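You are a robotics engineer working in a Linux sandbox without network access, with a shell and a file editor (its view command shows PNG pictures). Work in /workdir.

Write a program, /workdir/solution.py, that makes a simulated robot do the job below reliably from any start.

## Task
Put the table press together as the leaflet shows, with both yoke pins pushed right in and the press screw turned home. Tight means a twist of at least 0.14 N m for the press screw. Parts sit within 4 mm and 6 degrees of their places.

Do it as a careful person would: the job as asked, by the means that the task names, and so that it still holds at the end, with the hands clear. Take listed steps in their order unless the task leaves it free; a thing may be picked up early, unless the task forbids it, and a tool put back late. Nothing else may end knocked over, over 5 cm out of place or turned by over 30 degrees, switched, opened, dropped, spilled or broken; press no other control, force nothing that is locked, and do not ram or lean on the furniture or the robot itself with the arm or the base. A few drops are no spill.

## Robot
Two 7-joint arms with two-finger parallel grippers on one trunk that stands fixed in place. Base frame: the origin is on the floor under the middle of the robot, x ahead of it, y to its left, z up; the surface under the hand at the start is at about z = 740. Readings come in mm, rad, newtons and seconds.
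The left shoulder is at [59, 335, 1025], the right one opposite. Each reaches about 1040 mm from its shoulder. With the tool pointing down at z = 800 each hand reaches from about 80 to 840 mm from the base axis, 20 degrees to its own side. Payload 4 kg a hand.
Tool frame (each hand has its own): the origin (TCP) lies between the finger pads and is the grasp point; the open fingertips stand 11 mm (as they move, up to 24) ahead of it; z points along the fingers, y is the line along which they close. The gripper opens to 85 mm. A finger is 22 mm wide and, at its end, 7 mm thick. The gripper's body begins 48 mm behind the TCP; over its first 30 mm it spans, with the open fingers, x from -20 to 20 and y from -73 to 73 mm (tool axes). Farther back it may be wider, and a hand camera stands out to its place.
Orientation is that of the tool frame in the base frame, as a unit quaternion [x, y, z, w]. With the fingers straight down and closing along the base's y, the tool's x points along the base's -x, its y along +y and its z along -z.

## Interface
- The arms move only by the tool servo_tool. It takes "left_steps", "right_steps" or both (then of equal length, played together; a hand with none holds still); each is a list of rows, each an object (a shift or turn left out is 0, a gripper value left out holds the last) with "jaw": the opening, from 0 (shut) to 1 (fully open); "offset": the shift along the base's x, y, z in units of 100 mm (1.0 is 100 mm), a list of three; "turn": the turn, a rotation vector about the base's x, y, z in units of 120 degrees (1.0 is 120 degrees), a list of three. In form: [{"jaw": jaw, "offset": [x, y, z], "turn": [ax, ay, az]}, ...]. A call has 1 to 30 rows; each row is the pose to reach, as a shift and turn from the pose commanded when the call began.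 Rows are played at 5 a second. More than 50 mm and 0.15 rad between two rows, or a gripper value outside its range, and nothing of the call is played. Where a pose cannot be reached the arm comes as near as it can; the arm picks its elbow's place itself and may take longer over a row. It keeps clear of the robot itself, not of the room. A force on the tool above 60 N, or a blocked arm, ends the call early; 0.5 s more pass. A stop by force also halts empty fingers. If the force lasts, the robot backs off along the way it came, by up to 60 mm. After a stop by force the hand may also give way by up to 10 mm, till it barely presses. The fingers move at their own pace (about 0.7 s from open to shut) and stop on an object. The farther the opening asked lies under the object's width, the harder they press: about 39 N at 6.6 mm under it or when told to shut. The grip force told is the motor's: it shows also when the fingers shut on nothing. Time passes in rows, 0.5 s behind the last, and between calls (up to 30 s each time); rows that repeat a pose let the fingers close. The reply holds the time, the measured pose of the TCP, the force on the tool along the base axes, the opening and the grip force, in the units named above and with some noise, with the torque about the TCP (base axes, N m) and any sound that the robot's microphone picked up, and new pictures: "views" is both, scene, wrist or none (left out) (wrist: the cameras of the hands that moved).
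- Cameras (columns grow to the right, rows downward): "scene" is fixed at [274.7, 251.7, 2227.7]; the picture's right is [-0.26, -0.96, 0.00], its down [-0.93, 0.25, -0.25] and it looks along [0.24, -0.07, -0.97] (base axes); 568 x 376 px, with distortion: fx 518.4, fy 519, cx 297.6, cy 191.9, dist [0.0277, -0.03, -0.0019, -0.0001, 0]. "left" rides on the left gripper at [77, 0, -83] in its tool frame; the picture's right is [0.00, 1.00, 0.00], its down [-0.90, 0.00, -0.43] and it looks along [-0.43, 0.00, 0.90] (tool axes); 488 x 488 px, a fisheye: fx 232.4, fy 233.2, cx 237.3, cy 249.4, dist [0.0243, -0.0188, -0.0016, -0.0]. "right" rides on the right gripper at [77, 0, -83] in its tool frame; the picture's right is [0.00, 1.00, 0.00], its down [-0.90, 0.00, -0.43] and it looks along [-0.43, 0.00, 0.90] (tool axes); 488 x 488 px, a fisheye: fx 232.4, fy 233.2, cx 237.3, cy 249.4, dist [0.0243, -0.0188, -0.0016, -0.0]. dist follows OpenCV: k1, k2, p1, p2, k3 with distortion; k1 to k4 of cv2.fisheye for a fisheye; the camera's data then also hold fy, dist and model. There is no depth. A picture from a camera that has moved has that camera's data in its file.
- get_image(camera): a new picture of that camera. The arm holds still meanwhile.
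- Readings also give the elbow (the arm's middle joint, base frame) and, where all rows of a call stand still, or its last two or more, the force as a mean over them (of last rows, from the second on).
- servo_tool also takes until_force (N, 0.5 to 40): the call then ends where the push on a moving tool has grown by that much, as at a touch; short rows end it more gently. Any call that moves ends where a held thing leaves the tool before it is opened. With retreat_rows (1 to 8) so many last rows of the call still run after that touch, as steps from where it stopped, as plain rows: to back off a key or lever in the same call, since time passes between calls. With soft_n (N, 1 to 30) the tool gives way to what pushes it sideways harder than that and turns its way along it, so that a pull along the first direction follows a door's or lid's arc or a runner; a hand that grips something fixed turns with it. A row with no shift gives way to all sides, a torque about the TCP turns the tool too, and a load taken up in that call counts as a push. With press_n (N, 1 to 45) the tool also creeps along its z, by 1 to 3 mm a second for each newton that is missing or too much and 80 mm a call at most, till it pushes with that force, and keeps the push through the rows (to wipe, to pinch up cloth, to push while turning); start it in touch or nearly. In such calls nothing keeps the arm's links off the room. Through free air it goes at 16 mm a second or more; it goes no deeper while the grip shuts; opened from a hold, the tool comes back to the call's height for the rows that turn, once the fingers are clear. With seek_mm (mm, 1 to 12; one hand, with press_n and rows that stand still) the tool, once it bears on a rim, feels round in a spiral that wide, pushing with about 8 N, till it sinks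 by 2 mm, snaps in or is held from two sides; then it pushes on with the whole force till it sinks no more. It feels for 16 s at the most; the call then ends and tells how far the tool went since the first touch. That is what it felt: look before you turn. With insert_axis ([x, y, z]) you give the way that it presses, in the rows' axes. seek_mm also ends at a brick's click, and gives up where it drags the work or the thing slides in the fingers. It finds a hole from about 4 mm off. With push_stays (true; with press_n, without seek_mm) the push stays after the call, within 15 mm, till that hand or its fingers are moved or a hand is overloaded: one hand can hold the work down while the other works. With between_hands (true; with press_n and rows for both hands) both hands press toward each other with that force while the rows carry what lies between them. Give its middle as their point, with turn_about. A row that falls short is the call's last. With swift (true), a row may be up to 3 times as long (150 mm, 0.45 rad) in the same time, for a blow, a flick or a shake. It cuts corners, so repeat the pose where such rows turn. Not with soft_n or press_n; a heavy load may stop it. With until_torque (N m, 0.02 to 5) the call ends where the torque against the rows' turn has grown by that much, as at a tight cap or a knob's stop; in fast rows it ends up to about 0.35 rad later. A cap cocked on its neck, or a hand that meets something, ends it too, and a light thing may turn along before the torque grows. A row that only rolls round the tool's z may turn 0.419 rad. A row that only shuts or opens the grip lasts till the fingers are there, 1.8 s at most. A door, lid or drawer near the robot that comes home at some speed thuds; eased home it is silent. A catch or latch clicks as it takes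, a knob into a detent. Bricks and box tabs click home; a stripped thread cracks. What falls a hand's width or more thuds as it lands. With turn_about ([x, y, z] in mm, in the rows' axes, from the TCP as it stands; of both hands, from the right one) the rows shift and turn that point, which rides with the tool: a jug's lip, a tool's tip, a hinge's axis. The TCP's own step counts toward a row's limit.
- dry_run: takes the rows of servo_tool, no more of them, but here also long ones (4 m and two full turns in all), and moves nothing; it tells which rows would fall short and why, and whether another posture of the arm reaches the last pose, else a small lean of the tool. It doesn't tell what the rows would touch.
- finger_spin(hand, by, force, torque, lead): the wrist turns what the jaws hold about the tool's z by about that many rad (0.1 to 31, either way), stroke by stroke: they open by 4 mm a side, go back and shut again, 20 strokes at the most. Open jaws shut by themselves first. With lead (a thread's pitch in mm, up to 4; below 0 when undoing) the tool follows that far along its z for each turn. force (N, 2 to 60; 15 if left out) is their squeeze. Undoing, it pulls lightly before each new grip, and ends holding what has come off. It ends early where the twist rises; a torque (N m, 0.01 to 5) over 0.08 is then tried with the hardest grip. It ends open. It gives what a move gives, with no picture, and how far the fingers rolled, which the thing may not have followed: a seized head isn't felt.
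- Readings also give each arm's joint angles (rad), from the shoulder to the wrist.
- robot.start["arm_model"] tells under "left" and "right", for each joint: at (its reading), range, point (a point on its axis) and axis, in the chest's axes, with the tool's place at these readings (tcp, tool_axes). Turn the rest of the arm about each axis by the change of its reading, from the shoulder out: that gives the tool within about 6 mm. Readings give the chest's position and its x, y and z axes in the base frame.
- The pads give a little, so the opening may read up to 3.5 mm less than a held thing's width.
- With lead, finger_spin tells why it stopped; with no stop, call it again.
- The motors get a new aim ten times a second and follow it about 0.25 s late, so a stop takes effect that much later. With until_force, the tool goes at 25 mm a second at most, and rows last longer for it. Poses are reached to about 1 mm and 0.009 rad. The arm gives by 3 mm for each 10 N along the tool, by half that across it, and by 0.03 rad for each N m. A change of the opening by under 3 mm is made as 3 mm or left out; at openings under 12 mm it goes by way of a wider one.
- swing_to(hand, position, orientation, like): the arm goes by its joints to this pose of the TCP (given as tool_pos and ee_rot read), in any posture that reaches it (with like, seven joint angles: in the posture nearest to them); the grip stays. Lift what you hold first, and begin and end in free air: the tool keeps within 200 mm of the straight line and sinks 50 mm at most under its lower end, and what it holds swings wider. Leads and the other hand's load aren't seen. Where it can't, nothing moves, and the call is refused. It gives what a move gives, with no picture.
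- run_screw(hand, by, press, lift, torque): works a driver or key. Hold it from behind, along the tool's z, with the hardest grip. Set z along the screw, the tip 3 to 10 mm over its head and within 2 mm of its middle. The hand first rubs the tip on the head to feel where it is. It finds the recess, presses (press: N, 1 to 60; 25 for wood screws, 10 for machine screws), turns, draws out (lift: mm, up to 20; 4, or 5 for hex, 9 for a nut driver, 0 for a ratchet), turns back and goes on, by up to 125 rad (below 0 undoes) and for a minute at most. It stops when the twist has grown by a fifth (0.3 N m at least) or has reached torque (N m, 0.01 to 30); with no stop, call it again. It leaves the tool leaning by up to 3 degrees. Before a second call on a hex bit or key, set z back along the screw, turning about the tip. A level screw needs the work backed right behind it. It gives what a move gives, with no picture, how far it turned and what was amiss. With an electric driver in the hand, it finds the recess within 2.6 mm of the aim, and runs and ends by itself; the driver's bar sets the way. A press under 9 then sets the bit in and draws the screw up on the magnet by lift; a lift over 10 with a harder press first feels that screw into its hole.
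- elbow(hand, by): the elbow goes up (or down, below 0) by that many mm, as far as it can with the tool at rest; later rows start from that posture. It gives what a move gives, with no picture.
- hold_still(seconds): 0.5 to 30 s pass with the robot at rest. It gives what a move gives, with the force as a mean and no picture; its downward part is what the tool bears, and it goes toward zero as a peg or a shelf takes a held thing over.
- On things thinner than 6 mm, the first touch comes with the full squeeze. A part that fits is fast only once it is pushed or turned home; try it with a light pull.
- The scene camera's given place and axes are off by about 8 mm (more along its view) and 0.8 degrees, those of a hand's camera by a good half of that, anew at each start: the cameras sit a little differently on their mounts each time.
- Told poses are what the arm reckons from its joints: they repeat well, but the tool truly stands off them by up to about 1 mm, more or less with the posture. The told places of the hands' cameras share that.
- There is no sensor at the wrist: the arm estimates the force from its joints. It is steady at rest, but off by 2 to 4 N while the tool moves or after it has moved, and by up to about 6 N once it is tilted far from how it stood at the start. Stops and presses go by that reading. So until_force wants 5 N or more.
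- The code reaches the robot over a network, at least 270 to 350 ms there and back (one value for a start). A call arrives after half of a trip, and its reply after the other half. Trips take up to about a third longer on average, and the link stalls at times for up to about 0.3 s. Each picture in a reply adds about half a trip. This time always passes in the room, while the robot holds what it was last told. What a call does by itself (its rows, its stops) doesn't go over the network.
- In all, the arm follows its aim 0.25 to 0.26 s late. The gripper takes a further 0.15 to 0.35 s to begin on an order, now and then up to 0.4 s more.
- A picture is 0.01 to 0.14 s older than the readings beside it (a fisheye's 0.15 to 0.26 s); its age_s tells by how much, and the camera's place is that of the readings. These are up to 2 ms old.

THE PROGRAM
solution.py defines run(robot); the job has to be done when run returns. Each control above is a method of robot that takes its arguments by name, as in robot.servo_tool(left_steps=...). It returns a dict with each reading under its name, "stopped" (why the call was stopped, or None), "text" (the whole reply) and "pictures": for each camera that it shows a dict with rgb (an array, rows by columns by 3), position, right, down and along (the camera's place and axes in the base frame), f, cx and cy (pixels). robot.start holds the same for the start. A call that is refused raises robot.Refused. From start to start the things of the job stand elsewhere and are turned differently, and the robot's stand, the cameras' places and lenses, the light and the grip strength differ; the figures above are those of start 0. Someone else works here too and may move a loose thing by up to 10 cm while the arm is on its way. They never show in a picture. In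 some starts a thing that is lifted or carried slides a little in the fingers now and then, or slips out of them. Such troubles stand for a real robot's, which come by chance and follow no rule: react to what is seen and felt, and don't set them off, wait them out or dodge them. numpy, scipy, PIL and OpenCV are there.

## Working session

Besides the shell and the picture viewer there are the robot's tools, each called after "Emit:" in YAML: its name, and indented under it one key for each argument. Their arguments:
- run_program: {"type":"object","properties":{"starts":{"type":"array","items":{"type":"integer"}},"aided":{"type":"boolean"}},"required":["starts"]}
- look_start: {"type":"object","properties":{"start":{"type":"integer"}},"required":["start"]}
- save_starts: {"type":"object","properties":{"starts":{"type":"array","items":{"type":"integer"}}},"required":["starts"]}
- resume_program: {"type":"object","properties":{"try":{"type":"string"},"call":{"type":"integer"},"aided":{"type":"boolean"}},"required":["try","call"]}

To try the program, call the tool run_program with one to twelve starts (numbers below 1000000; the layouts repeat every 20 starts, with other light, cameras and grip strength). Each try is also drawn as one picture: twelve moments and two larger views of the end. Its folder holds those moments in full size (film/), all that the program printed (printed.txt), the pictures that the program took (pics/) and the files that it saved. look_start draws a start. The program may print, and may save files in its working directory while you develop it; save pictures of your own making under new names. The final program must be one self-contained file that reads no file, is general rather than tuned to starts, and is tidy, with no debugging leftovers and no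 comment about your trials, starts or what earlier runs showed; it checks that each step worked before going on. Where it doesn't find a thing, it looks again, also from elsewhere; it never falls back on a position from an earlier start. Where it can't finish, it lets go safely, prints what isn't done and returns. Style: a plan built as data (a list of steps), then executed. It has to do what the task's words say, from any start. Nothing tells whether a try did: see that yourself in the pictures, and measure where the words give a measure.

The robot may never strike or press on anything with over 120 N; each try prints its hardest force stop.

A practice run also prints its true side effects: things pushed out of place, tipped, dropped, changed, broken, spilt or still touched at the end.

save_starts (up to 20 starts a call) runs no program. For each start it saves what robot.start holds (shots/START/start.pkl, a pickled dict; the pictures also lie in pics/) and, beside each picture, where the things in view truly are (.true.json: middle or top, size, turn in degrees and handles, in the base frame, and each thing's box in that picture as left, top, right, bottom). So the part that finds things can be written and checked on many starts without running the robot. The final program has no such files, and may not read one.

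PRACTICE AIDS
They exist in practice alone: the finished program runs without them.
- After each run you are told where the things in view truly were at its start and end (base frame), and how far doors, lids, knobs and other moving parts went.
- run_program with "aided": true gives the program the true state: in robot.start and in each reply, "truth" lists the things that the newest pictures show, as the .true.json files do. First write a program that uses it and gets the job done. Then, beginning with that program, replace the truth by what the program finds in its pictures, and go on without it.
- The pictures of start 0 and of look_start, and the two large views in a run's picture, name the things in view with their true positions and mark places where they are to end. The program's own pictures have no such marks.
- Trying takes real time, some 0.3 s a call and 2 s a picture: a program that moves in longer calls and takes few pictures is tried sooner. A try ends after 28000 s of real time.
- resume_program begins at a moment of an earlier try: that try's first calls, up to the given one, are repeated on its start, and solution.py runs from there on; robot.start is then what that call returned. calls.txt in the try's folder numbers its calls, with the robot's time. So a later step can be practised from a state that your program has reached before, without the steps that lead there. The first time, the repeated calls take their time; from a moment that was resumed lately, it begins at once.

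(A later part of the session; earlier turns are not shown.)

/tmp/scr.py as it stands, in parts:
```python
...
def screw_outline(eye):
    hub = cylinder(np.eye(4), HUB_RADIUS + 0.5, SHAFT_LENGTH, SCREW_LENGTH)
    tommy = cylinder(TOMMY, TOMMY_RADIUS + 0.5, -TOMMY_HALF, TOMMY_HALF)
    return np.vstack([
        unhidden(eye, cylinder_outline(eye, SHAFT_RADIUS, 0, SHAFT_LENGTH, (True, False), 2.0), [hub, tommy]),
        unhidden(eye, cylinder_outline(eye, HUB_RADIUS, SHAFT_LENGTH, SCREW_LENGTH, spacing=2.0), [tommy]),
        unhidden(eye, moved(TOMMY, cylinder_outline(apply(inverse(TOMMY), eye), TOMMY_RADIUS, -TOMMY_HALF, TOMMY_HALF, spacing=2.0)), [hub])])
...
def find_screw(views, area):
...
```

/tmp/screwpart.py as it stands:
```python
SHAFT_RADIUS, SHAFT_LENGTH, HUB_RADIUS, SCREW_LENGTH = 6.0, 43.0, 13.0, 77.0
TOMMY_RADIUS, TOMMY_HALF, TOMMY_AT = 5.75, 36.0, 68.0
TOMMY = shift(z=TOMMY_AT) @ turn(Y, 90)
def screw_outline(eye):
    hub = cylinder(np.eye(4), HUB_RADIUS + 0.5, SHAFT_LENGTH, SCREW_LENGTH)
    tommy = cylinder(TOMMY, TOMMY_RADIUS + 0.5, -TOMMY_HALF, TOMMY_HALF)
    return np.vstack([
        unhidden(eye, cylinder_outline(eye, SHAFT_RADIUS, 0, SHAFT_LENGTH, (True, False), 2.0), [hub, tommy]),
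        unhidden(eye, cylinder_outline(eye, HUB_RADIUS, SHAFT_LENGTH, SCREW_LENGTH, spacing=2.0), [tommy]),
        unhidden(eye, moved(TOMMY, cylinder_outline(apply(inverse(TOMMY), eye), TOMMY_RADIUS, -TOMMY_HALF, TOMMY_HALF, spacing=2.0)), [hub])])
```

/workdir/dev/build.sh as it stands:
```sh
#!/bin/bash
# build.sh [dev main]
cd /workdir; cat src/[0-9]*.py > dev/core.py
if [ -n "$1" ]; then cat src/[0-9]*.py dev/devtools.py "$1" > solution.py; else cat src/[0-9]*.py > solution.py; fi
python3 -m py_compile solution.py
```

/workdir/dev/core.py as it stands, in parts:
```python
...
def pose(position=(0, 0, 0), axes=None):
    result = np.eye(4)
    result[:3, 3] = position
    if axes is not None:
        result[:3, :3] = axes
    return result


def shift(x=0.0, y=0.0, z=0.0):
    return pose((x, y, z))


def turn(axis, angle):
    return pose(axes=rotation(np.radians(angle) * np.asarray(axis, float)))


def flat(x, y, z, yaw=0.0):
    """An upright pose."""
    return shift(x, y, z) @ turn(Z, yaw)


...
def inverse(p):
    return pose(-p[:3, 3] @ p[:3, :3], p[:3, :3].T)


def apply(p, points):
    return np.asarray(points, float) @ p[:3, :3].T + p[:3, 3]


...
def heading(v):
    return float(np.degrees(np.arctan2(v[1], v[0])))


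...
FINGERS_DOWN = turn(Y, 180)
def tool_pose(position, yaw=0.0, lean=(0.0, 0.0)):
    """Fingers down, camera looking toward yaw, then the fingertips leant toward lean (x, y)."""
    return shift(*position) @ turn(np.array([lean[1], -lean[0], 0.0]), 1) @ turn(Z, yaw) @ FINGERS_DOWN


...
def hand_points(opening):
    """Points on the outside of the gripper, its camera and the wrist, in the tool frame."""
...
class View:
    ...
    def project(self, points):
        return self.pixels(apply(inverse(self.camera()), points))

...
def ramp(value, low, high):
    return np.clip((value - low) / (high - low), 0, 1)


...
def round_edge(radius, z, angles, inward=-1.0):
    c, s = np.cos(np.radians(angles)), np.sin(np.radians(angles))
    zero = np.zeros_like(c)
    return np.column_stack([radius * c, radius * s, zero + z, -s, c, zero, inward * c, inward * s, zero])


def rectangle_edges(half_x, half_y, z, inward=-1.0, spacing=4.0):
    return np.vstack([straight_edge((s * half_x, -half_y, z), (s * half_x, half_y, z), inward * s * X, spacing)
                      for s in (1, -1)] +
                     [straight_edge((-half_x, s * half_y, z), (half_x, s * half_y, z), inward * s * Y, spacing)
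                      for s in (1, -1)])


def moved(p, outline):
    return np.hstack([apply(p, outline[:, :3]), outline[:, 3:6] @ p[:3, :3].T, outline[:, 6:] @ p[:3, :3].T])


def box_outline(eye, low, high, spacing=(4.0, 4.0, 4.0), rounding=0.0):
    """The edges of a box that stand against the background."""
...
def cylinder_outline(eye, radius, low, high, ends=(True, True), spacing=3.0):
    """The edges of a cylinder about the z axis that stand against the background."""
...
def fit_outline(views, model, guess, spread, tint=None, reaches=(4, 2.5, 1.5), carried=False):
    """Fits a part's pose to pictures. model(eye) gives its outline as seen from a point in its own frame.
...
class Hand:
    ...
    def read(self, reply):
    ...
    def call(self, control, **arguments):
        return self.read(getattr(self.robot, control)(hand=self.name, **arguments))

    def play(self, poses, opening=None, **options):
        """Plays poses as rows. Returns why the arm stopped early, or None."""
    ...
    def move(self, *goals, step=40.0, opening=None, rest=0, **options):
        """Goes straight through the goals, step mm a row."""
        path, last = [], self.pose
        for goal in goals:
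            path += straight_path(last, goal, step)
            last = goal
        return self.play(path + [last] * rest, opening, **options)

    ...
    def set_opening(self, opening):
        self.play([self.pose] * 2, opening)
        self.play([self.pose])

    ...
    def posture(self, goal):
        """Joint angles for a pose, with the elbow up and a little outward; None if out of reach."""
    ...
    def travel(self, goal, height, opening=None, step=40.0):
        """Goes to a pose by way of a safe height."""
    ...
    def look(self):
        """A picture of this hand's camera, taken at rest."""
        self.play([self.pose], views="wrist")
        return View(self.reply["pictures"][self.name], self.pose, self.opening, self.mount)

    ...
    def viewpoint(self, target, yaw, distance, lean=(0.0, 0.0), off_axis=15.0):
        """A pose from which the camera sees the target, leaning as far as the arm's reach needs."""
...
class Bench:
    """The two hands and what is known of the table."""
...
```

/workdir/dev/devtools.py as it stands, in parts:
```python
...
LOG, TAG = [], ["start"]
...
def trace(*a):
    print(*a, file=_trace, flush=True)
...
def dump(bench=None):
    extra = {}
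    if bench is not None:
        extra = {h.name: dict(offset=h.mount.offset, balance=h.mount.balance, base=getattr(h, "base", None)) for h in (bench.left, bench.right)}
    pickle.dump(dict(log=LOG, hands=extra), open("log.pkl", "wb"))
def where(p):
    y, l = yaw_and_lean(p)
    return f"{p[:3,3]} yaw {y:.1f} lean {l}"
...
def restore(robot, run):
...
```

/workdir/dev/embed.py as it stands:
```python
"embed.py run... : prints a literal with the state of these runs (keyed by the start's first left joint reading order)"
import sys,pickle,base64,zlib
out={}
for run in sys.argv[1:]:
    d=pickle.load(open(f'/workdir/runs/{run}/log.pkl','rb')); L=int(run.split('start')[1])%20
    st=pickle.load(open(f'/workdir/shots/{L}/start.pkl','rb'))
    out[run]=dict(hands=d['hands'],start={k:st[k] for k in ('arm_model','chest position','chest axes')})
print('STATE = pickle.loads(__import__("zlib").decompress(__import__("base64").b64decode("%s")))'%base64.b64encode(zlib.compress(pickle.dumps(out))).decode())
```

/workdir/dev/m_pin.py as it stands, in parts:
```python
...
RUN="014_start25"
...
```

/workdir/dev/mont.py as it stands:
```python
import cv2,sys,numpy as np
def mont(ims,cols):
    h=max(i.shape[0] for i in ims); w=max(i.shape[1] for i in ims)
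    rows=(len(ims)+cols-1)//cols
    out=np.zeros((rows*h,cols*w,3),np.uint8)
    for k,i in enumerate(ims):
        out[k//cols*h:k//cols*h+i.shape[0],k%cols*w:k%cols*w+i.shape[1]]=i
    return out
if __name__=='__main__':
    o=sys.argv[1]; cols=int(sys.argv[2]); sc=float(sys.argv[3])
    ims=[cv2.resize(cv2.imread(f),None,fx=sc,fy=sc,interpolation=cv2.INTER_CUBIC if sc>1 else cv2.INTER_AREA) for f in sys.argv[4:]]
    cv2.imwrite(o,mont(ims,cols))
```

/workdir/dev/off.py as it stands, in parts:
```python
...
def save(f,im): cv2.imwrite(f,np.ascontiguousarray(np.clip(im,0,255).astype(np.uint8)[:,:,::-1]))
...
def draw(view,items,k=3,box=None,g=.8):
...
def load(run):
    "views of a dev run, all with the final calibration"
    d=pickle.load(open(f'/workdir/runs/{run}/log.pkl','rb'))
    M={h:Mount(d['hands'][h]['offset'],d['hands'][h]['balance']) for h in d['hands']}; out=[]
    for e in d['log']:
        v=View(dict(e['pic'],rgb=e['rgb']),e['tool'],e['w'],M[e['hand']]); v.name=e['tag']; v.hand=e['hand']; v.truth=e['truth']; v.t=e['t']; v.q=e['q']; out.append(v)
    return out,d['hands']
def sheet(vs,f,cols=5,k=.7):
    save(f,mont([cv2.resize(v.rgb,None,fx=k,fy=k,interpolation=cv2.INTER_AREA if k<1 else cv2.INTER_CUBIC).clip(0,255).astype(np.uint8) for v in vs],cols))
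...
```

View /workdir/v/a.png

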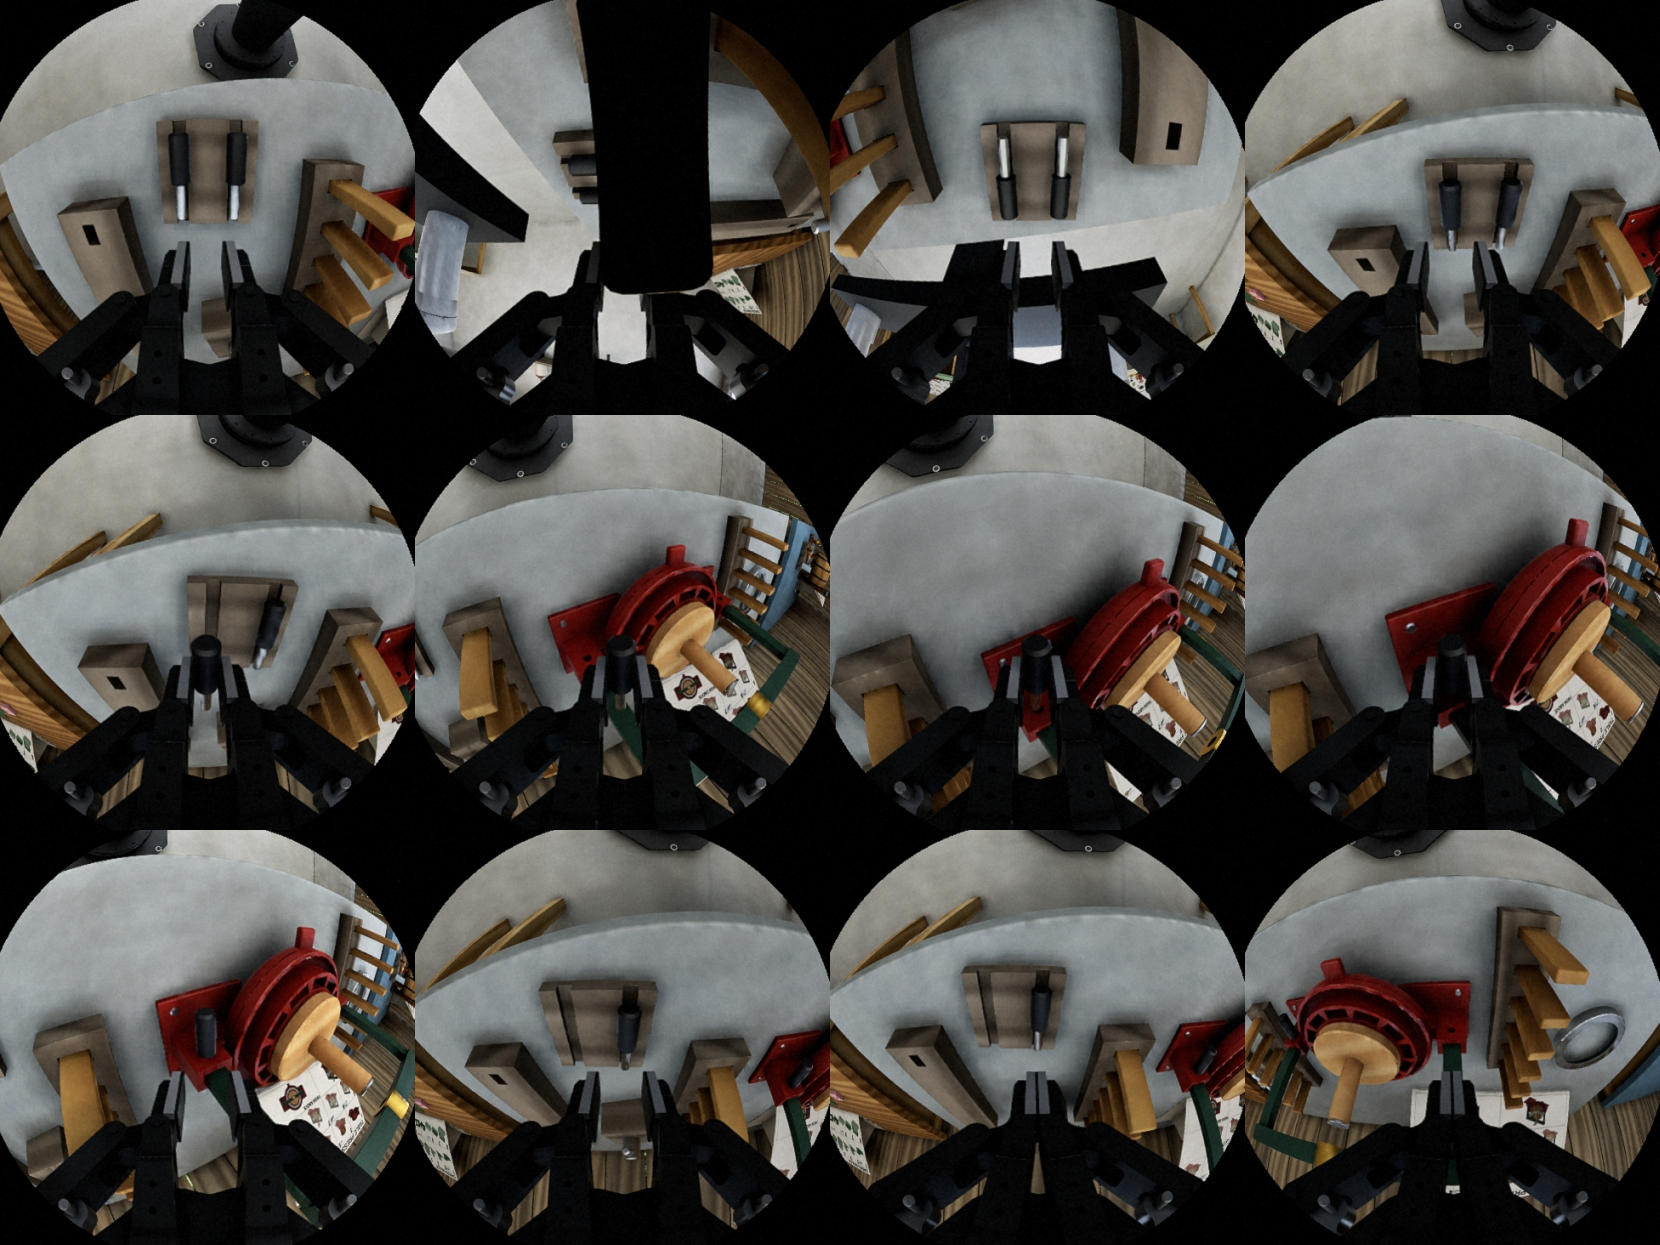

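```bash
cd /workdir; cat > /tmp/s.py <<'E'
import sys; sys.path.insert(0,'/workdir/dev'); sys.path.insert(0,'/tmp')
from off import *
import scr
vs,H=load('015_start25')
def wood(rgb): return ramp((rgb[...,0]-rgb[...,2])/(rgb.max(-1)+30),.03,.15)
tv=[vs[0],vs[2],vs[3]]
for hx,hy in ((44,39),(45,40),(46,41)):
    f=fit_outline(tv,lambda e:box_outline(e,(-hx,-hy,-12),(hx,hy,0)),flat(396,-260,752,-9),(4,4,4,0,0,3),wood); print(hx,hy,f.share,f.pose[:3,3])
groove=np.vstack([moved(shift(y=s*22),rectangle_edges(44,5,0,1.0,2)) for s in (1,-1)]); groove=groove[(abs(groove[:,0])>36)&(abs(groove[:,3])>.9)]
sv=vs[15:18]
o=scr.find_screw(sv,((480,700),(-350,-170))); f=o[1][2]; print(f.share,f.pose[:3,3],heading(f.pose[:3,0]))
f=fit_outline(sv,scr.screw_outline,f.pose,(3,3,3,2,2,3)); print(f.share,f.pose[:3,3],heading(f.pose[:3,0]),f.pose[:3,2])
ims=[draw(v,[(f.pose,lambda e:scr.screw_outline(e)[::2])],k=3,box=150) for v in sv]
t=fit_outline(tv,lambda e:box_outline(e,(-45,-40,-12),(45,40,0)),flat(396,-260,752,-9),(4,4,4,0,0,3),wood).pose
ims+=[draw(v,[(t,lambda e:box_outline(e,(-45,-40,-12),(45,40,0)))],k=3,box=150) for v in (vs[0],vs[1],vs[9])]
save('v/a.png',mont(ims,3))
E
python3 /tmp/s.py
```

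```text
44 39 0.5277777777777778 [ 394.69 -258.65  755.01]
45 40 0.8262548262548263 [ 393.9  -258.28  752.37]
46 41 0.6452830188679245 [ 395.54 -258.26  749.95]
0.4157608695652174 [ 593.17 -251.16  741.47] 6.718476086945021
0.4490358126721763 [ 593.7  -252.47  741.62] 6.818621525899438 [-0.01  0.03  1.  ]
```

View /workdir/v/a.png

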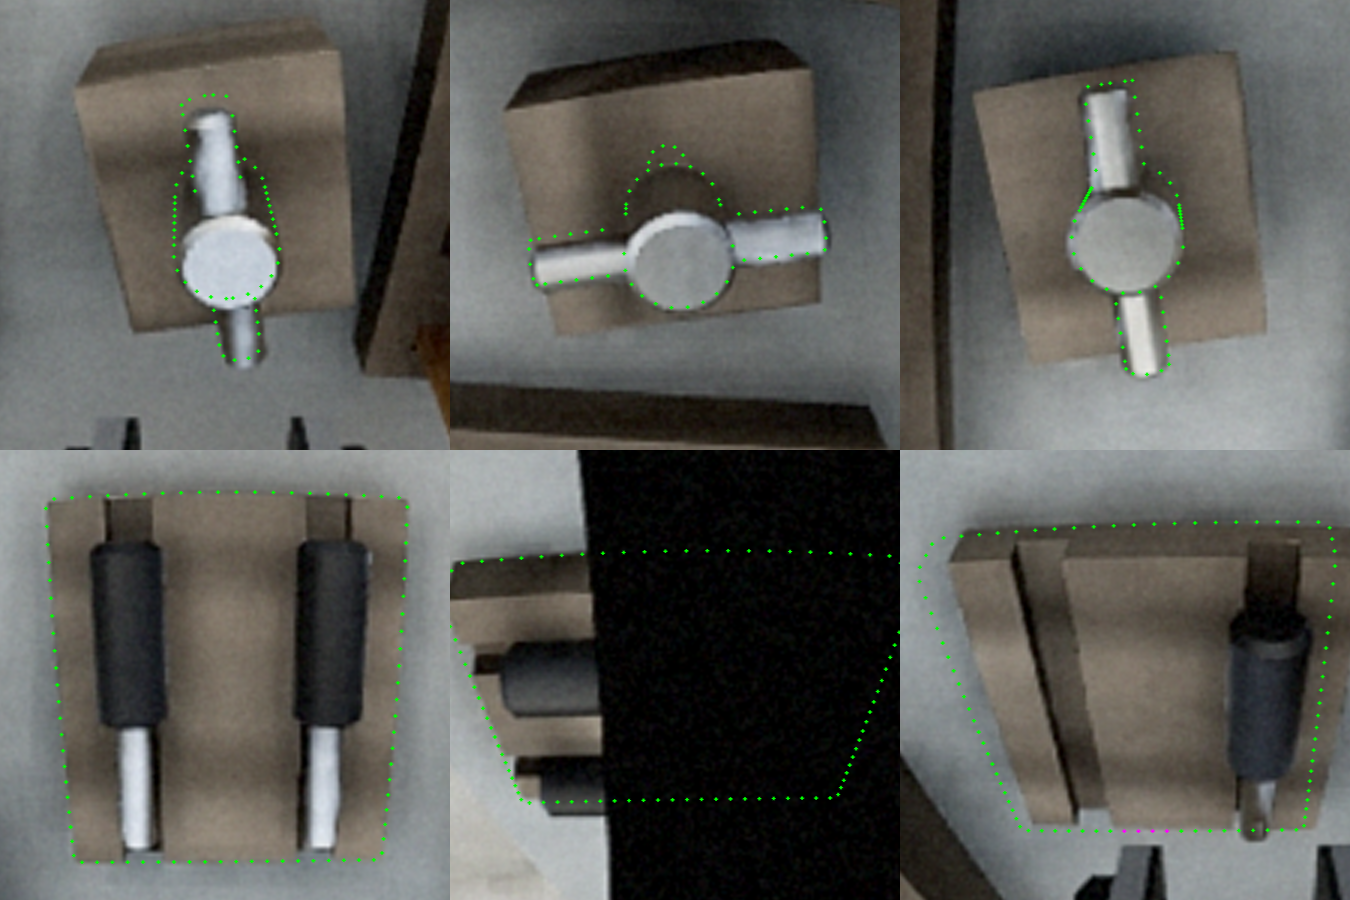

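```bash
cd /workdir; cat > /tmp/s.py <<'E'
import sys; sys.path.insert(0,'/workdir/dev'); sys.path.insert(0,'/tmp')
from off import *
vs,H=load('015_start25'); sv=vs[15:18]
for R in (11,11.5,12,12.5,13):
    f=fit_outline(sv,lambda e:round_edge(R,0,np.arange(0,360,8)),flat(593,-253,823),(4,4,4,0,0,0),lightness); print(R,round(f.share,2),f.pose[:3,3])
T=turn(Y,90)
for r in (4,5,6):
  for h in (34,35,36):
    def m(e):
        o=moved(T,cylinder_outline(apply(inverse(T),e),r,-h,h,spacing=1.5)); return o[abs(o[:,0])>18]
    f=fit_outline(sv,m,flat(593,-253,815,7),(4,4,4,0,0,3)); print(r,h,round(f.share,2),f.pose[:3,3],heading(f.pose[:3,0]))
v=vs[5]; 
vs,H=load('014_start25')
for i in (19,26):
  for R in (16,17,18):
    p=flat(538.8,-381.8,923) if i==19 else flat(488.5,70.2,947.5)
    f=fit_outline([vs[i]],lambda e:np.vstack([round_edge(R,0,np.arange(0,360,10)),round_edge(6.5,0,np.arange(0,360,15),1.0)]),p,(3,3,3,0,0,0)); print(i,R,round(f.share,2),f.pose[:3,3])
print(H['right']['base'][:3,3])
save('v/a.png',np.hstack([draw(vs[26],[(f.pose,nut_outline)],k=6,box=100),draw(vs[22],[(vs[22].truth,nut_outline)],k=6,box=100)]))
E
python3 /tmp/s.py
```

```text
11 0.67 [ 593.46 -249.99  824.36]
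11.5 0.5 [ 593.12 -250.52  822.05]
12 0.56 [ 593.61 -250.17  821.29]
12.5 0.36 [ 592.59 -250.24  823.92]
13 0.44 [ 593.23 -250.17  822.85]
4 34 0.64 [ 593.5  -250.9   816.91] 7.88758036935474
4 35 0.55 [ 592.87 -251.42  815.84] 8.332124820042736
4 36 0.57 [ 593.72 -251.65  815.11] 8.199197444601923
5 34 0.6 [ 593.62 -251.23  814.99] 7.379276714902733
5 35 0.62 [ 593.78 -251.3   813.19] 7.702008627906657
5 36 0.55 [ 592.03 -251.55  813.37] 7.9045213185459255
6 34 0.45 [ 593.48 -252.21  812.58] 6.976988650962991
6 35 0.54 [ 593.96 -252.44  811.09] 6.670235031567506
6 36 0.51 [ 593.19 -252.66  810.78] 6.759820449950952
19 16 0.88 [ 540.77 -381.95  928.49]
19 17 0.87 [ 539.26 -381.8   921.97]
19 18 0.6 [ 538.16 -381.43  918.07]
26 16 0.97 [487.25  72.32 953.58]
26 17 0.97 [487.28  70.79 946.73]
26 18 0.57 [487.32  70.09 942.21]
[488.03  70.46 806.6 ]
```

View /workdir/v/a.png

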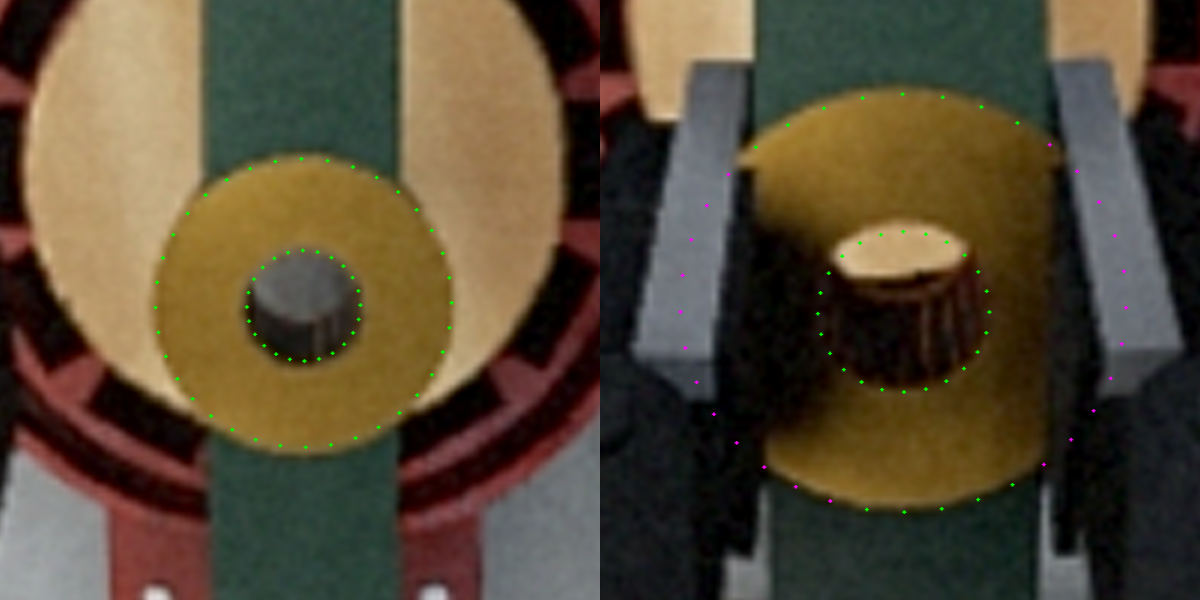

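```bash
cd /workdir; cat > /tmp/body.py <<'E'

def run(robot):
    bench = restore(robot, RUN)
    L, R = bench.left, bench.right
    try:
        b = R.base[:3, 3]
        R.move(shift(-40, 0, 150) @ R.pose)
        screw = flat(593.4, -250.6, 824 - 77, 7.5)
        hold = shift(z=75) @ turn(Z, 180) @ FINGERS_DOWN
        TAG[0] = "screw pre"
        R.travel(shift(z=50) @ screw @ hold, 1030, opening=44); R.look()
        r = R.move(shift(z=28) @ screw @ hold, screw @ hold, step=10, until_force=8)
        R.set_opening(0); R.call("hold_still", seconds=1); f0 = R.force
        trace("grip", r, R.opening)
        held = inverse(R.pose) @ screw
        TAG[0] = "screw gripped"; R.look()
        R.move(shift(z=70) @ R.pose, step=10); R.call("hold_still", seconds=1); trace("weight", R.force - f0); R.look()
        nut = flat(*b[:2], 947.5, -10)
        R.travel(shift(z=40) @ nut @ turn(Z, 180) @ inverse(held), 1065)
        TAG[0] = "screw over"; R.look()
        L.travel(L.viewpoint(nut[:3, 3] + 30 * Z, -90, 230, (0, -60)), 1100); L.look()
        def at(u, v, d): return shift(u, v, -d) @ nut @ turn(Z, 180) @ inverse(held)
        def depth(): return float(round(nut[2, 3] - (R.pose @ held)[2, 3], 1))
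        R.move(at(0, 0, -6), step=10)
        def peck(u, v):
            R.move(shift(z=depth() + 4) @ R.pose, at(u, v, -4))
            R.move(at(u, v, 25), step=2.5, until_force=6)
            return depth()
        trace("x", [peck(u, 0) for u in (-4, -3, -2, -1, 0, 1, 2, 3, 4)]); trace("y", [peck(0, u) for u in (-4, -3, -2, -1, 0, 1, 2, 3, 4)])
        trace("centre", peck(0, 0), R.force)
        TAG[0] = "screw in"; L.look()
        R.set_opening(44); R.move(shift(z=40) @ R.pose); R.look(); L.look()
        R.travel(shift(z=40) @ at(0, 0, 0), 1000)
        top = at(0, 0, 0)
    except Exception:
        traceback.print_exc()
    dump(bench)
E
(python3 dev/embed.py 014_start25; echo 'RUN="014_start25"'; cat /tmp/screwpart.py /tmp/body.py) > dev/m_screw.py; dev/build.sh dev/m_screw.py
python3 - <<'E'
import sys; sys.path.insert(0,'/workdir/dev')
from off import *
class Rb: pass
r=Rb(); r.start=pickle.load(open('shots/5/start.pkl','rb'))
B=Bench(r); L,R=B.left,B.right
p=L.viewpoint(np.array([488,70,977.]), -90, 230, (0, -60)); print(p[:3,3],p[:3,2],apply(p,hand_points(40)).min(0),L.posture(p))
p=L.viewpoint(np.array([488,70,977.]), -45, 250, (45, -45)); print(p[:3,3],p[:3,2],apply(p,hand_points(40)).min(0),L.posture(p))
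p=L.viewpoint(np.array([488,70,977.]), -70, 260, (20, -60)); print(p[:3,3],p[:3,2],apply(p,hand_points(40)).min(0),L.posture(p))
E
```

```text
[ 488.    181.78 1061.71] [ 0.   -0.87 -0.5 ] [ 418.    156.81 1014.65] [-0.38  0.47 -0.15  1.73 -0.95  1.42 -0.94]
[ 410.12  157.9  1084.12] [ 0.53 -0.59 -0.61] [ 202.7   120.71 1054.37] [-0.38 -0.19 -0.26  2.3  -1.2   0.82 -1.46]
[ 442.15  208.38 1061.36] [ 0.28 -0.85 -0.45] [ 310.75  175.54 1006.82] [-0.72  0.29 -0.33  2.11 -1.12  1.22 -0.85]
```

```bash
cd /workdir; sed -i 's/-90, 230, (0, -60)), 1100)/-90, 250, (0, -66)), 1100, opening=40)/' dev/m_screw.py; dev/build.sh dev/m_screw.py
```

```text
(no output)
```

Emit:
resume_program:
  try: "014_start25"
  call: 125

```text
start 25: the program ran to its end; ended at 406 s after 63 calls; force stops 0; side effects: none; picture: runs/016_start25/film.png
truly, at the start (base frame, mm): oak stave middle [369.0, 266.0, 796.0], turned -88.0 degrees; oak stave middle [411.0, 267.0, 796.0], turned -88.0 degrees; oak stave middle [453.0, 269.0, 796.0], turned -88.0 degrees; oak stave middle [495.0, 271.0, 796.0], turned -88.0 degrees; oak stave middle [537.0, 273.0, 796.0], turned -88.0 degrees; oak stave middle [579.0, 274.0, 796.0], turned -88.0 degrees; oak stave middle [417.0, -141.0, 796.0], turned -95.0 degrees; oak stave middle [459.0, -145.0, 796.0], turned -95.0 degrees; oak stave middle [501.0, -148.0, 796.0], turned -95.0 degrees; oak stave middle [543.0, -152.0, 796.0], turned -95.0 degrees; oak stave middle [585.0, -155.0, 796.0], turned -95.0 degrees; oak stave middle [626.0, -159.0, 796.0], turned -95.0 degrees; yoke pin middle [400.0, -238.0, 758.0], turned -99.0 degrees; yoke pin middle [393.0, -281.0, 758.0], turned -99.0 degrees; top hoop middle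 [552.0, 440.0, 749.0], turned 160.0 degrees; pressing plate middle [626.0, 77.0, 787.0], turned 104.0 degrees
truly, at the end (base frame, mm): oak stave middle [369.0, 266.0, 796.0], turned -88.0 degrees; oak stave middle [411.0, 267.0, 796.0], turned -88.0 degrees; oak stave middle [453.0, 269.0, 796.0], turned -88.0 degrees; oak stave middle [495.0, 271.0, 796.0], turned -88.0 degrees; oak stave middle [537.0, 273.0, 796.0], turned -88.0 degrees; oak stave middle [579.0, 274.0, 796.0], turned -88.0 degrees; oak stave middle [417.0, -141.0, 796.0], turned -95.0 degrees; oak stave middle [459.0, -145.0, 796.0], turned -95.0 degrees; oak stave middle [501.0, -148.0, 796.0], turned -95.0 degrees; oak stave middle [543.0, -152.0, 796.0], turned -95.0 degrees; oak stave middle [585.0, -155.0, 796.0], turned -95.0 degrees; oak stave middle [626.0, -159.0, 796.0], turned -95.0 degrees; yoke pin middle [400.0, -238.0, 758.0], turned -99.0 degrees; yoke pin middle [393.0, -281.0, 758.0], turned -99.0 degrees; top hoop middle [552.0, 440.0, 749.0], turned 160.0 degrees; pressing plate middle [491.0, 70.0, 854.0], turned 104.0 degrees
```

```bash
cd /workdir; cat runs/016_start25/trace.txt; tail -1 runs/016_start25/calls.txt; cat > /tmp/s.py <<'E'
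import sys; sys.path.insert(0,'/workdir/dev')
from off import *
vs,H=load('016_start25')
for v in vs: v.rgb=v.rgb[130:390,110:370]
sheet(vs[:8],'v/a.png',cols=4,k=1.5)
E
python3 /tmp/s.py
```

```text
start keys ['chest position', 'chest axes', 'arm_model']
   look#0 screw pre right t=293
grip None 26.0
   look#1 screw gripped right t=302
weight [ 2.4  0.5 -1.4]
   look#2 screw gripped right t=307
   look#3 screw over right t=315
   look#4 screw over left t=326
x [-0.6, -0.8, -0.7, -0.6, 24.9, -0.6, 25.6, 24.7, -0.7]
y [-0.5, -0.6, -0.4, 24.6, 24.5, -0.4, 25.3, -0.2, -0.6]
centre 24.9 [-0.6 -0.7 -0.2]
   look#5 screw in left t=398
   look#6 screw in right t=403
   look#7 screw in left t=404
188 405.9 s servo_tool
```

View /workdir/v/a.png

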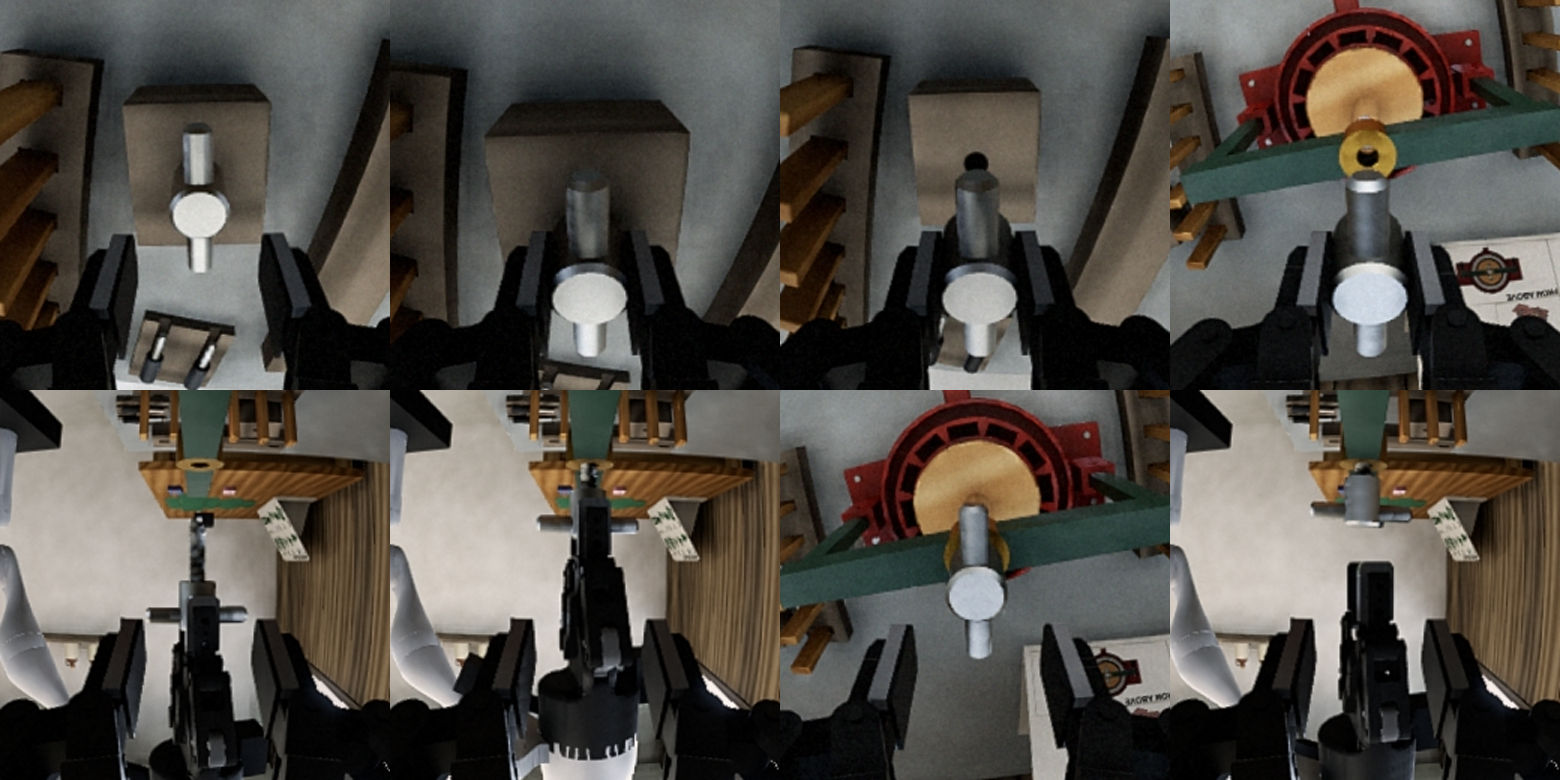

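```bash
cd /workdir; python3 - <<'E'
s=open('/tmp/body.py').read()
a=s.index('        trace("x", [peck'); b=s.index('    except Exception')
s=s[:a]+'''        def peck(u, v):
            R.move(shift(z=depth() + 4) @ R.pose, at(u, v, -4))
            R.move(at(u, v, 42), step=2.5, until_force=6)
            return depth()
        for u, v in ((1.5, 0), (0, 0), (2, 1), (1, -1), (1, 1)):
            d = peck(u, v); trace("peck", u, v, d, R.force)
            if d > 5: break
        TAG[0] = "screw in"; L.look()
        R.set_opening(44); L.look()
        centre = R.at.copy()
        for stroke in range(14):
            R.move(shift(z=34) @ R.pose)
            R.travel(tool_pose(R.at * (0, 0, 1) + centre * (1, 1, 0), -10), 0)
            TAG[0] = "stroke"; R.look()
            R.move(shift(z=-34) @ R.pose, step=10, until_force=8)
            R.set_opening(0); R.call("hold_still", seconds=0.5)
            trace("stroke", stroke, R.opening, R.at, R.force, R.moment)
            for part_ in range(2):
                r = R.play([R.pose @ turn(Z, a) for a in np.arange(15, 91, 15)], press_n=5, until_torque=0.25)
                trace("    ", where(R.pose), R.force, R.moment, R.opening, str(r)[:150])
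                if r: break
            if stroke == 0 or r: trace(R.reply["text"][:900])
            L.look()
            if r: break
            R.set_opening(44)
        for k in range(8):
            r = R.play([R.pose @ turn(Z, 1.5)] * 3)
            trace("  more", where(R.pose), R.force, R.moment, R.opening, str(r)[:150])
            if abs(R.moment[2]) > 0.6: break
        R.set_opening(44); R.move(shift(z=40) @ R.pose); R.look(); L.look()
'''+s[b:]
open('/tmp/body.py','w').write(s)
E
(python3 dev/embed.py 014_start25; echo 'RUN="014_start25"'; cat /tmp/screwpart.py /tmp/body.py) > dev/m_screw.py;  sed -i 's/-90, 230, (0, -60)), 1100)/-90, 250, (0, -66)), 1100, opening=40)/' dev/m_screw.py; dev/build.sh dev/m_screw.py
```

```text
(no output)
```

Emit:
resume_program:
  try: "014_start25"
  call: 125

```text
start 25: the program ran to its end; ended at 702 s after 203 calls; force stops 0; side effects: none; picture: runs/017_start25/film.png
truly, at the start (base frame, mm): oak stave middle [369.0, 266.0, 796.0], turned -88.0 degrees; oak stave middle [411.0, 267.0, 796.0], turned -88.0 degrees; oak stave middle [453.0, 269.0, 796.0], turned -88.0 degrees; oak stave middle [495.0, 271.0, 796.0], turned -88.0 degrees; oak stave middle [537.0, 273.0, 796.0], turned -88.0 degrees; oak stave middle [579.0, 274.0, 796.0], turned -88.0 degrees; oak stave middle [417.0, -141.0, 796.0], turned -95.0 degrees; oak stave middle [459.0, -145.0, 796.0], turned -95.0 degrees; oak stave middle [501.0, -148.0, 796.0], turned -95.0 degrees; oak stave middle [543.0, -152.0, 796.0], turned -95.0 degrees; oak stave middle [585.0, -155.0, 796.0], turned -95.0 degrees; oak stave middle [626.0, -159.0, 796.0], turned -95.0 degrees; yoke pin middle [400.0, -238.0, 758.0], turned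 -99.0 degrees; yoke pin middle [393.0, -281.0, 758.0], turned -99.0 degrees; top hoop middle [552.0, 440.0, 749.0], turned 160.0 degrees; pressing plate middle [626.0, 77.0, 787.0], turned 104.0 degrees
truly, at the end (base frame, mm): oak stave middle [369.0, 266.0, 796.0], turned -88.0 degrees; oak stave middle [411.0, 267.0, 796.0], turned -88.0 degrees; oak stave middle [453.0, 269.0, 796.0], turned -88.0 degrees; oak stave middle [495.0, 271.0, 796.0], turned -88.0 degrees; oak stave middle [537.0, 273.0, 796.0], turned -88.0 degrees; oak stave middle [579.0, 274.0, 796.0], turned -88.0 degrees; oak stave middle [417.0, -141.0, 796.0], turned -95.0 degrees; oak stave middle [459.0, -145.0, 796.0], turned -95.0 degrees; oak stave middle [501.0, -148.0, 796.0], turned -95.0 degrees; oak stave middle [543.0, -152.0, 796.0], turned -95.0 degrees; oak stave middle [585.0, -155.0, 796.0], turned -95.0 degrees; oak stave middle [626.0, -159.0, 796.0], turned -95.0 degrees; yoke pin middle [400.0, -238.0, 758.0], turned -99.0 degrees; yoke pin middle [393.0, -281.0, 758.0], turned -99.0 degrees; top hoop middle [552.0, 440.0, 749.0], turned 160.0 degrees; pressing plate middle [491.0, 70.0, 854.0], turned 104.0 degrees
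```

```bash
cd /workdir; grep -v look# runs/017_start25/trace.txt | cut -c1-330; tail -1 runs/017_start25/calls.txt
```

```text
start keys ['chest position', 'chest axes', 'arm_model']
grip None 26.0
weight [ 2.2  0.3 -1.2]
peck 1.5 0 32.9 [ 1.2 -1.2  1.6]
stroke 0 26.0 [490.1  70.7 989.5] [ 0.9 -1.1  2.4] [ 0.    0.28 -0.02]
     [490.3  70.  988.8] yaw -100.0 lean [-0.41 -0.05] [ 1.1 -4.2  5.1] [ 0.2   0.41 -0.03] 26.0 None
     [489.5  71.6 988.4] yaw 169.9 lean [-0.46  0.04] [0.1 0.7 4.8] [-0.31  0.15 -0.03] 26.0 None
t: 356.3
left_tool_pos: [487.9, 210.6, 1053.6]
left_ee_rot: [0.594, 0.592, -0.385, 0.385]
left_ft_force: [0.4, -2.5, -1.3]
left_moment: [0.14, -0.11, -0.07]
left_grip_width: 39.7
left_grasp_force: 0.1
left_joint angles: [2.253, -0.656, 2.403, 1.749, -0.726, 1.281, -1.005]
left_elbow: [232.9, 515.9, 1361.2]
right_tool_pos: [489.5, 71.6, 988.4]
right_ee_rot: [0.996, -0.088, -0.004, 0.0]
right_ft_force: [0.1, 0.7, 4.8]
right_moment: [-0.31, 0.15, -0.03]
right_grip_width: 26.0
right_grasp_force: 43.0
right_joint angles: [0.888, 0.728, 0.319, 0.991, -0.216, 1.456, -0.796]
right_elbow: [242.0, -115.0, 1337.0]
right joints allow a turn about the tool's z of: [2.618, -4.363]
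chest position: [0.0, -0.0, 1024.8]
chest axes: [[1.0, 0.0, 0.0001], [0.0, 1.0, 0.0], [-0.0001, 0.0, 1.0]]
stroke 1 26.0 [490.   70.6 986. ] [-0.7  0.3  2.1] [ 0.19 -0.1  -0.03]
     [489.7  69.3 985.5] yaw -100.2 lean [-0.34 -0.13] [ 0.3 -2.2  6.4] [-0.09  0.16 -0.01] 26.0 None
     [489.3  70.6 985. ] yaw 170.0 lean [-0.57  0.05] [-0.8  0.3  4.3] [0.07 0.04 0.01] 26.0 None
stroke 2 26.0 [488.9  70.8 983. ] [ 0.1 -0.6  1.3] [-0.04  0.03  0.13]
     [489.   70.3 982.5] yaw -100.0 lean [-0.09 -0.07] [-1.4 -3.3  5.3] [0.18 0.42 0.02] 26.0 None
     [489.9  70.6 982.1] yaw 169.7 lean [-0.01 -0.11] [-0.7 -3.1  5.2] [ 0.37  0.23 -0.05] 26.0 None
stroke 3 26.0 [490.   70.4 980. ] [-0.3  3.1  1.6] [-0.21  0.03 -0.03]
     [489.2  69.4 979.4] yaw -99.8 lean [-0.18 -0.15] [-2.  -1.5  4.4] [0.02 0.22 0.1 ] 26.0 None
     [489.6  70.5 978.9] yaw 170.1 lean [-0.13 -0.22] [-0.3  0.6  3.5] [ 0.34  0.14 -0.18] 26.0 None
stroke 4 26.0 [489.5  70.4 975.8] [0.4 1.4 1. ] [ 0.07 -0.07 -0.06]
     [488.9  69.5 975.4] yaw -100.1 lean [-0.07  0.09] [-0.3 -0.5  4.9] [-0.05  0.48 -0.02] 26.0 None
     [489.6  70.7 974.9] yaw 169.7 lean [-0.01 -0.11] [-0.3  0.6  4.5] [-0.2   0.19 -0.05] 26.0 None
stroke 5 26.0 [489.5  70.4 972.1] [0.1 1.7 1.6] [ 0.07 -0.09 -0.02]
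     [489.4  69.5 971.4] yaw -100.2 lean [-0.38  0.28] [-1.2 -1.6  5.4] [ 0.37  0.07 -0.09] 26.0 None
     [490.2  70.4 970.9] yaw 170.0 lean [-0.46  0.04] [-1.   1.2  5.2] [-0.17 -0.33 -0.06] 26.0 None
stroke 6 25.6 [ 489.9   70.5 1002.7] [0.7 0.9 3.3] [-0.04  0.11 -0.15]
     [ 489.6   70.1 1002. ] yaw -100.0 lean [0.35 0.29] [-0.8  0.   3.6] [ 0.    0.01 -0.08] 25.6 None
     [ 489.2   70.5 1001.6] yaw 170.0 lean [0.7  0.05] [ 0.3 -0.9  4.6] [-0.05  0.17  0.02] 25.6 None
stroke 7 25.6 [490.   70.7 999.3] [-0.3  0.9  2. ] [ 0.05  0.03 -0.04]
     [489.3  70.3 998.7] yaw -100.2 lean [-0.35 -0.29] [-1.6 -1.2  4.9] [ 0.06  0.15 -0.07] 25.6 None
     [490.   70.5 998.1] yaw 170.1 lean [-0.68  0.17] [-0.1 -0.3  2.4] [ 0.18  0.15 -0.06] 25.6 None
stroke 8 25.6 [490.   70.7 996.7] [-1.1 -0.2 -0.4] [-0.03 -0.16  0.06]
     [489.9  69.8 996. ] yaw -100.3 lean [-0.23  0.1 ] [-1.1 -1.7  5.2] [-0.09  0.25  0.02] 26.0 None
     [490.3  70.7 995.7] yaw 169.6 lean [-0.12 -0.1 ] [-0.5 -0.3  4.3] [-0.3   0.09 -0.02] 26.0 None
stroke 9 25.6 [489.   70.7 993.5] [-0.3  1.   0.6] [ 0.07  0.05 -0.07]
     [489.5  70.7 992.5] yaw -99.8 lean [-0.18 -0.15] [-0.2 -0.4  7.5] [-0.05  0.2  -0.02] 25.6 None
     [489.6  70.2 992. ] yaw 169.9 lean [-0.1   0.12] [-0.1  0.1  3.5] [ 0.16  0.34 -0.06] 25.6 None
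stroke 10 26.0 [489.8  70.4 988.9] [ 0.2 -1.5  2.1] [ 0.23  0.06 -0.17]
     [490.1  69.8 988.5] yaw -100.2 lean [-0.41 -0.04] [-0.1 -0.9  4.6] [-0.07  0.2   0.06] 25.6 None
     [489.6  70.8 987.9] yaw 170.0 lean [-0.58 -0.06] [-0.9 -0.8  4.6] [0.32 0.03 0.02] 25.6 None
stroke 11 26.0 [488.8  70.8 985.9] [ 0.4  1.3 -0.1] [0.01 0.12 0.02]
     [489.4  70.3 985.3] yaw -100.1 lean [0.09 0.07] [0.  0.2 4.4] [-0.01 -0.01 -0.07] 26.0 None
     [489.2  70.4 984.5] yaw 169.7 lean [0.35 0.08] [0.4 0.5 4.3] [-0.25 -0.14  0.08] 26.0 None
stroke 12 25.6 [489.9  70.5 982. ] [ 0.2  0.3 -0.4] [ 0.07 -0.03  0.02]
     [489.6  69.7 981.5] yaw -99.9 lean [-0.24  0.1 ] [-0.2 -1.2  4.8] [-0.2   0.   -0.07] 25.6 None
     [490.3  70.2 981.2] yaw -156.8 lean [-0.36  0.04] [-0.4  0.3  2.2] [-0.07  0.01 -0.35] 25.6 stopped in row 5 (right hand): the torque grew by the amount asked; the commanded pose is now the measured one
t: 682.7
left_tool_pos: [488.0, 210.7, 1053.6]
left_ee_rot: [0.594, 0.592, -0.385, 0.385]
left_ft_force: [-0.5, -2.2, -0.9]
left_moment: [0.09, -0.21, 0.14]
left_grip_width: 39.7
left_grasp_force: 0.0
left_joint angles: [2.246, -0.661, 2.389, 1.751, -0.719, 1.274, -1.011]
left_elbow: [232.0, 518.9, 1360.2]
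right_tool_pos: [490.3, 70.2, 981.2]
right_ee_rot: [0.98, 0.201, -0.003, -0.001]
right_ft_force: [-0.4, 0.3, 2.2]
right_moment: [-0.07, 0.01, -0.35]
right_grip_width: 25.6
right_grasp_force: 42.7
right_joint angles: [0.773, 0.723, 0.061, 1.007, -0.045, 1.417, -0.312]
right_elbow: [263.0, -139.9, 1340.0]
right joints allow a turn about the tool's z of: [3.142, -3.84]
chest position: [0.1, -0.0, 1024.8]
chest axes: [[1.0, 0.0, 0.0], [0.0, 1.0, 0.0], [0.0, 0.0, 1.0]]
stopped in row 5 (right hand): the torque grew by the amount asked; the commanded pose is now the measured one
  more [490.2  70.2 981.2] yaw -157.4 lean [-0.34 -0.07] [-0.3 -0.5  2.2] [ 0.02 -0.04  0.05] 25.6 None
  more [490.1  70.2 981.2] yaw -158.9 lean [-0.34 -0.06] [ 0.  -0.3  2.4] [-0.03  0.04  0.1 ] 25.6 None
  more [490.   70.2 981.2] yaw -160.0 lean [-0.36  0.05] [ 0.2 -0.5  2.5] [-0.01  0.06  0.15] 25.6 None
  more [490.   70.3 981.1] yaw -161.5 lean [-0.34 -0.06] [-0.1  0.   1.9] [-0.04  0.02  0.14] 25.6 None
  more [489.8  70.2 981.1] yaw -162.8 lean [-0.36  0.06] [-0.2 -0.4  1.8] [0.06 0.08 0.3 ] 26.0 None
  more [490.2  70.2 981.1] yaw -164.3 lean [-0.45 -0.06] [ 0.3 -1.2  2. ] [0.12 0.27 0.33] 26.0 None
  more [490.   70.3 981.1] yaw -165.7 lean [-0.45 -0.06] [ 0.  -0.1  2.2] [-0.08  0.16  0.36] 26.0 None
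  more [489.9  70.4 981.1] yaw -167.5 lean [-0.34 -0.04] [ 0.5 -0.2  1.7] [-0.19  0.16  0.34] 26.0 None
328 701.9 s servo_tool
```

```bash
cd /workdir; cat > /tmp/s.py <<'E'
import sys; sys.path.insert(0,'/workdir/dev')
from off import *
vs,H=load('017_start25')
ls=[v for v in vs if v.hand=='left'][1:]; rs=[v for v in vs if v.hand=='right' and v.name=='stroke']
ims=[]
for v in ls:
    x,z=np.meshgrid(np.arange(445,535,.5),np.arange(1010,920,-.5)); g=np.stack([x,np.full(x.shape,70.5),z],-1)
    uv=v.project(g).astype(np.float32); im=cv2.remap(v.rgb,uv[...,0],uv[...,1],cv2.INTER_CUBIC); im=(255*(im.clip(0)/255)**.6).clip(0,255).astype(np.uint8)
    for zz in range(940,1000,10): cv2.line(im,(0,(1010-zz)*2),(10,(1010-zz)*2),(255,0,0),1)
    ims.append(im)
ims+=[np.zeros_like(ims[0])]*(-len(ims)%8)
ims+=[cv2.resize(v.rgb[170:350,150:330].astype(np.uint8),(180,180)) for v in rs]
save('v/a.png',mont(ims,8))
E
python3 /tmp/s.py
```

```text
(no output)
```

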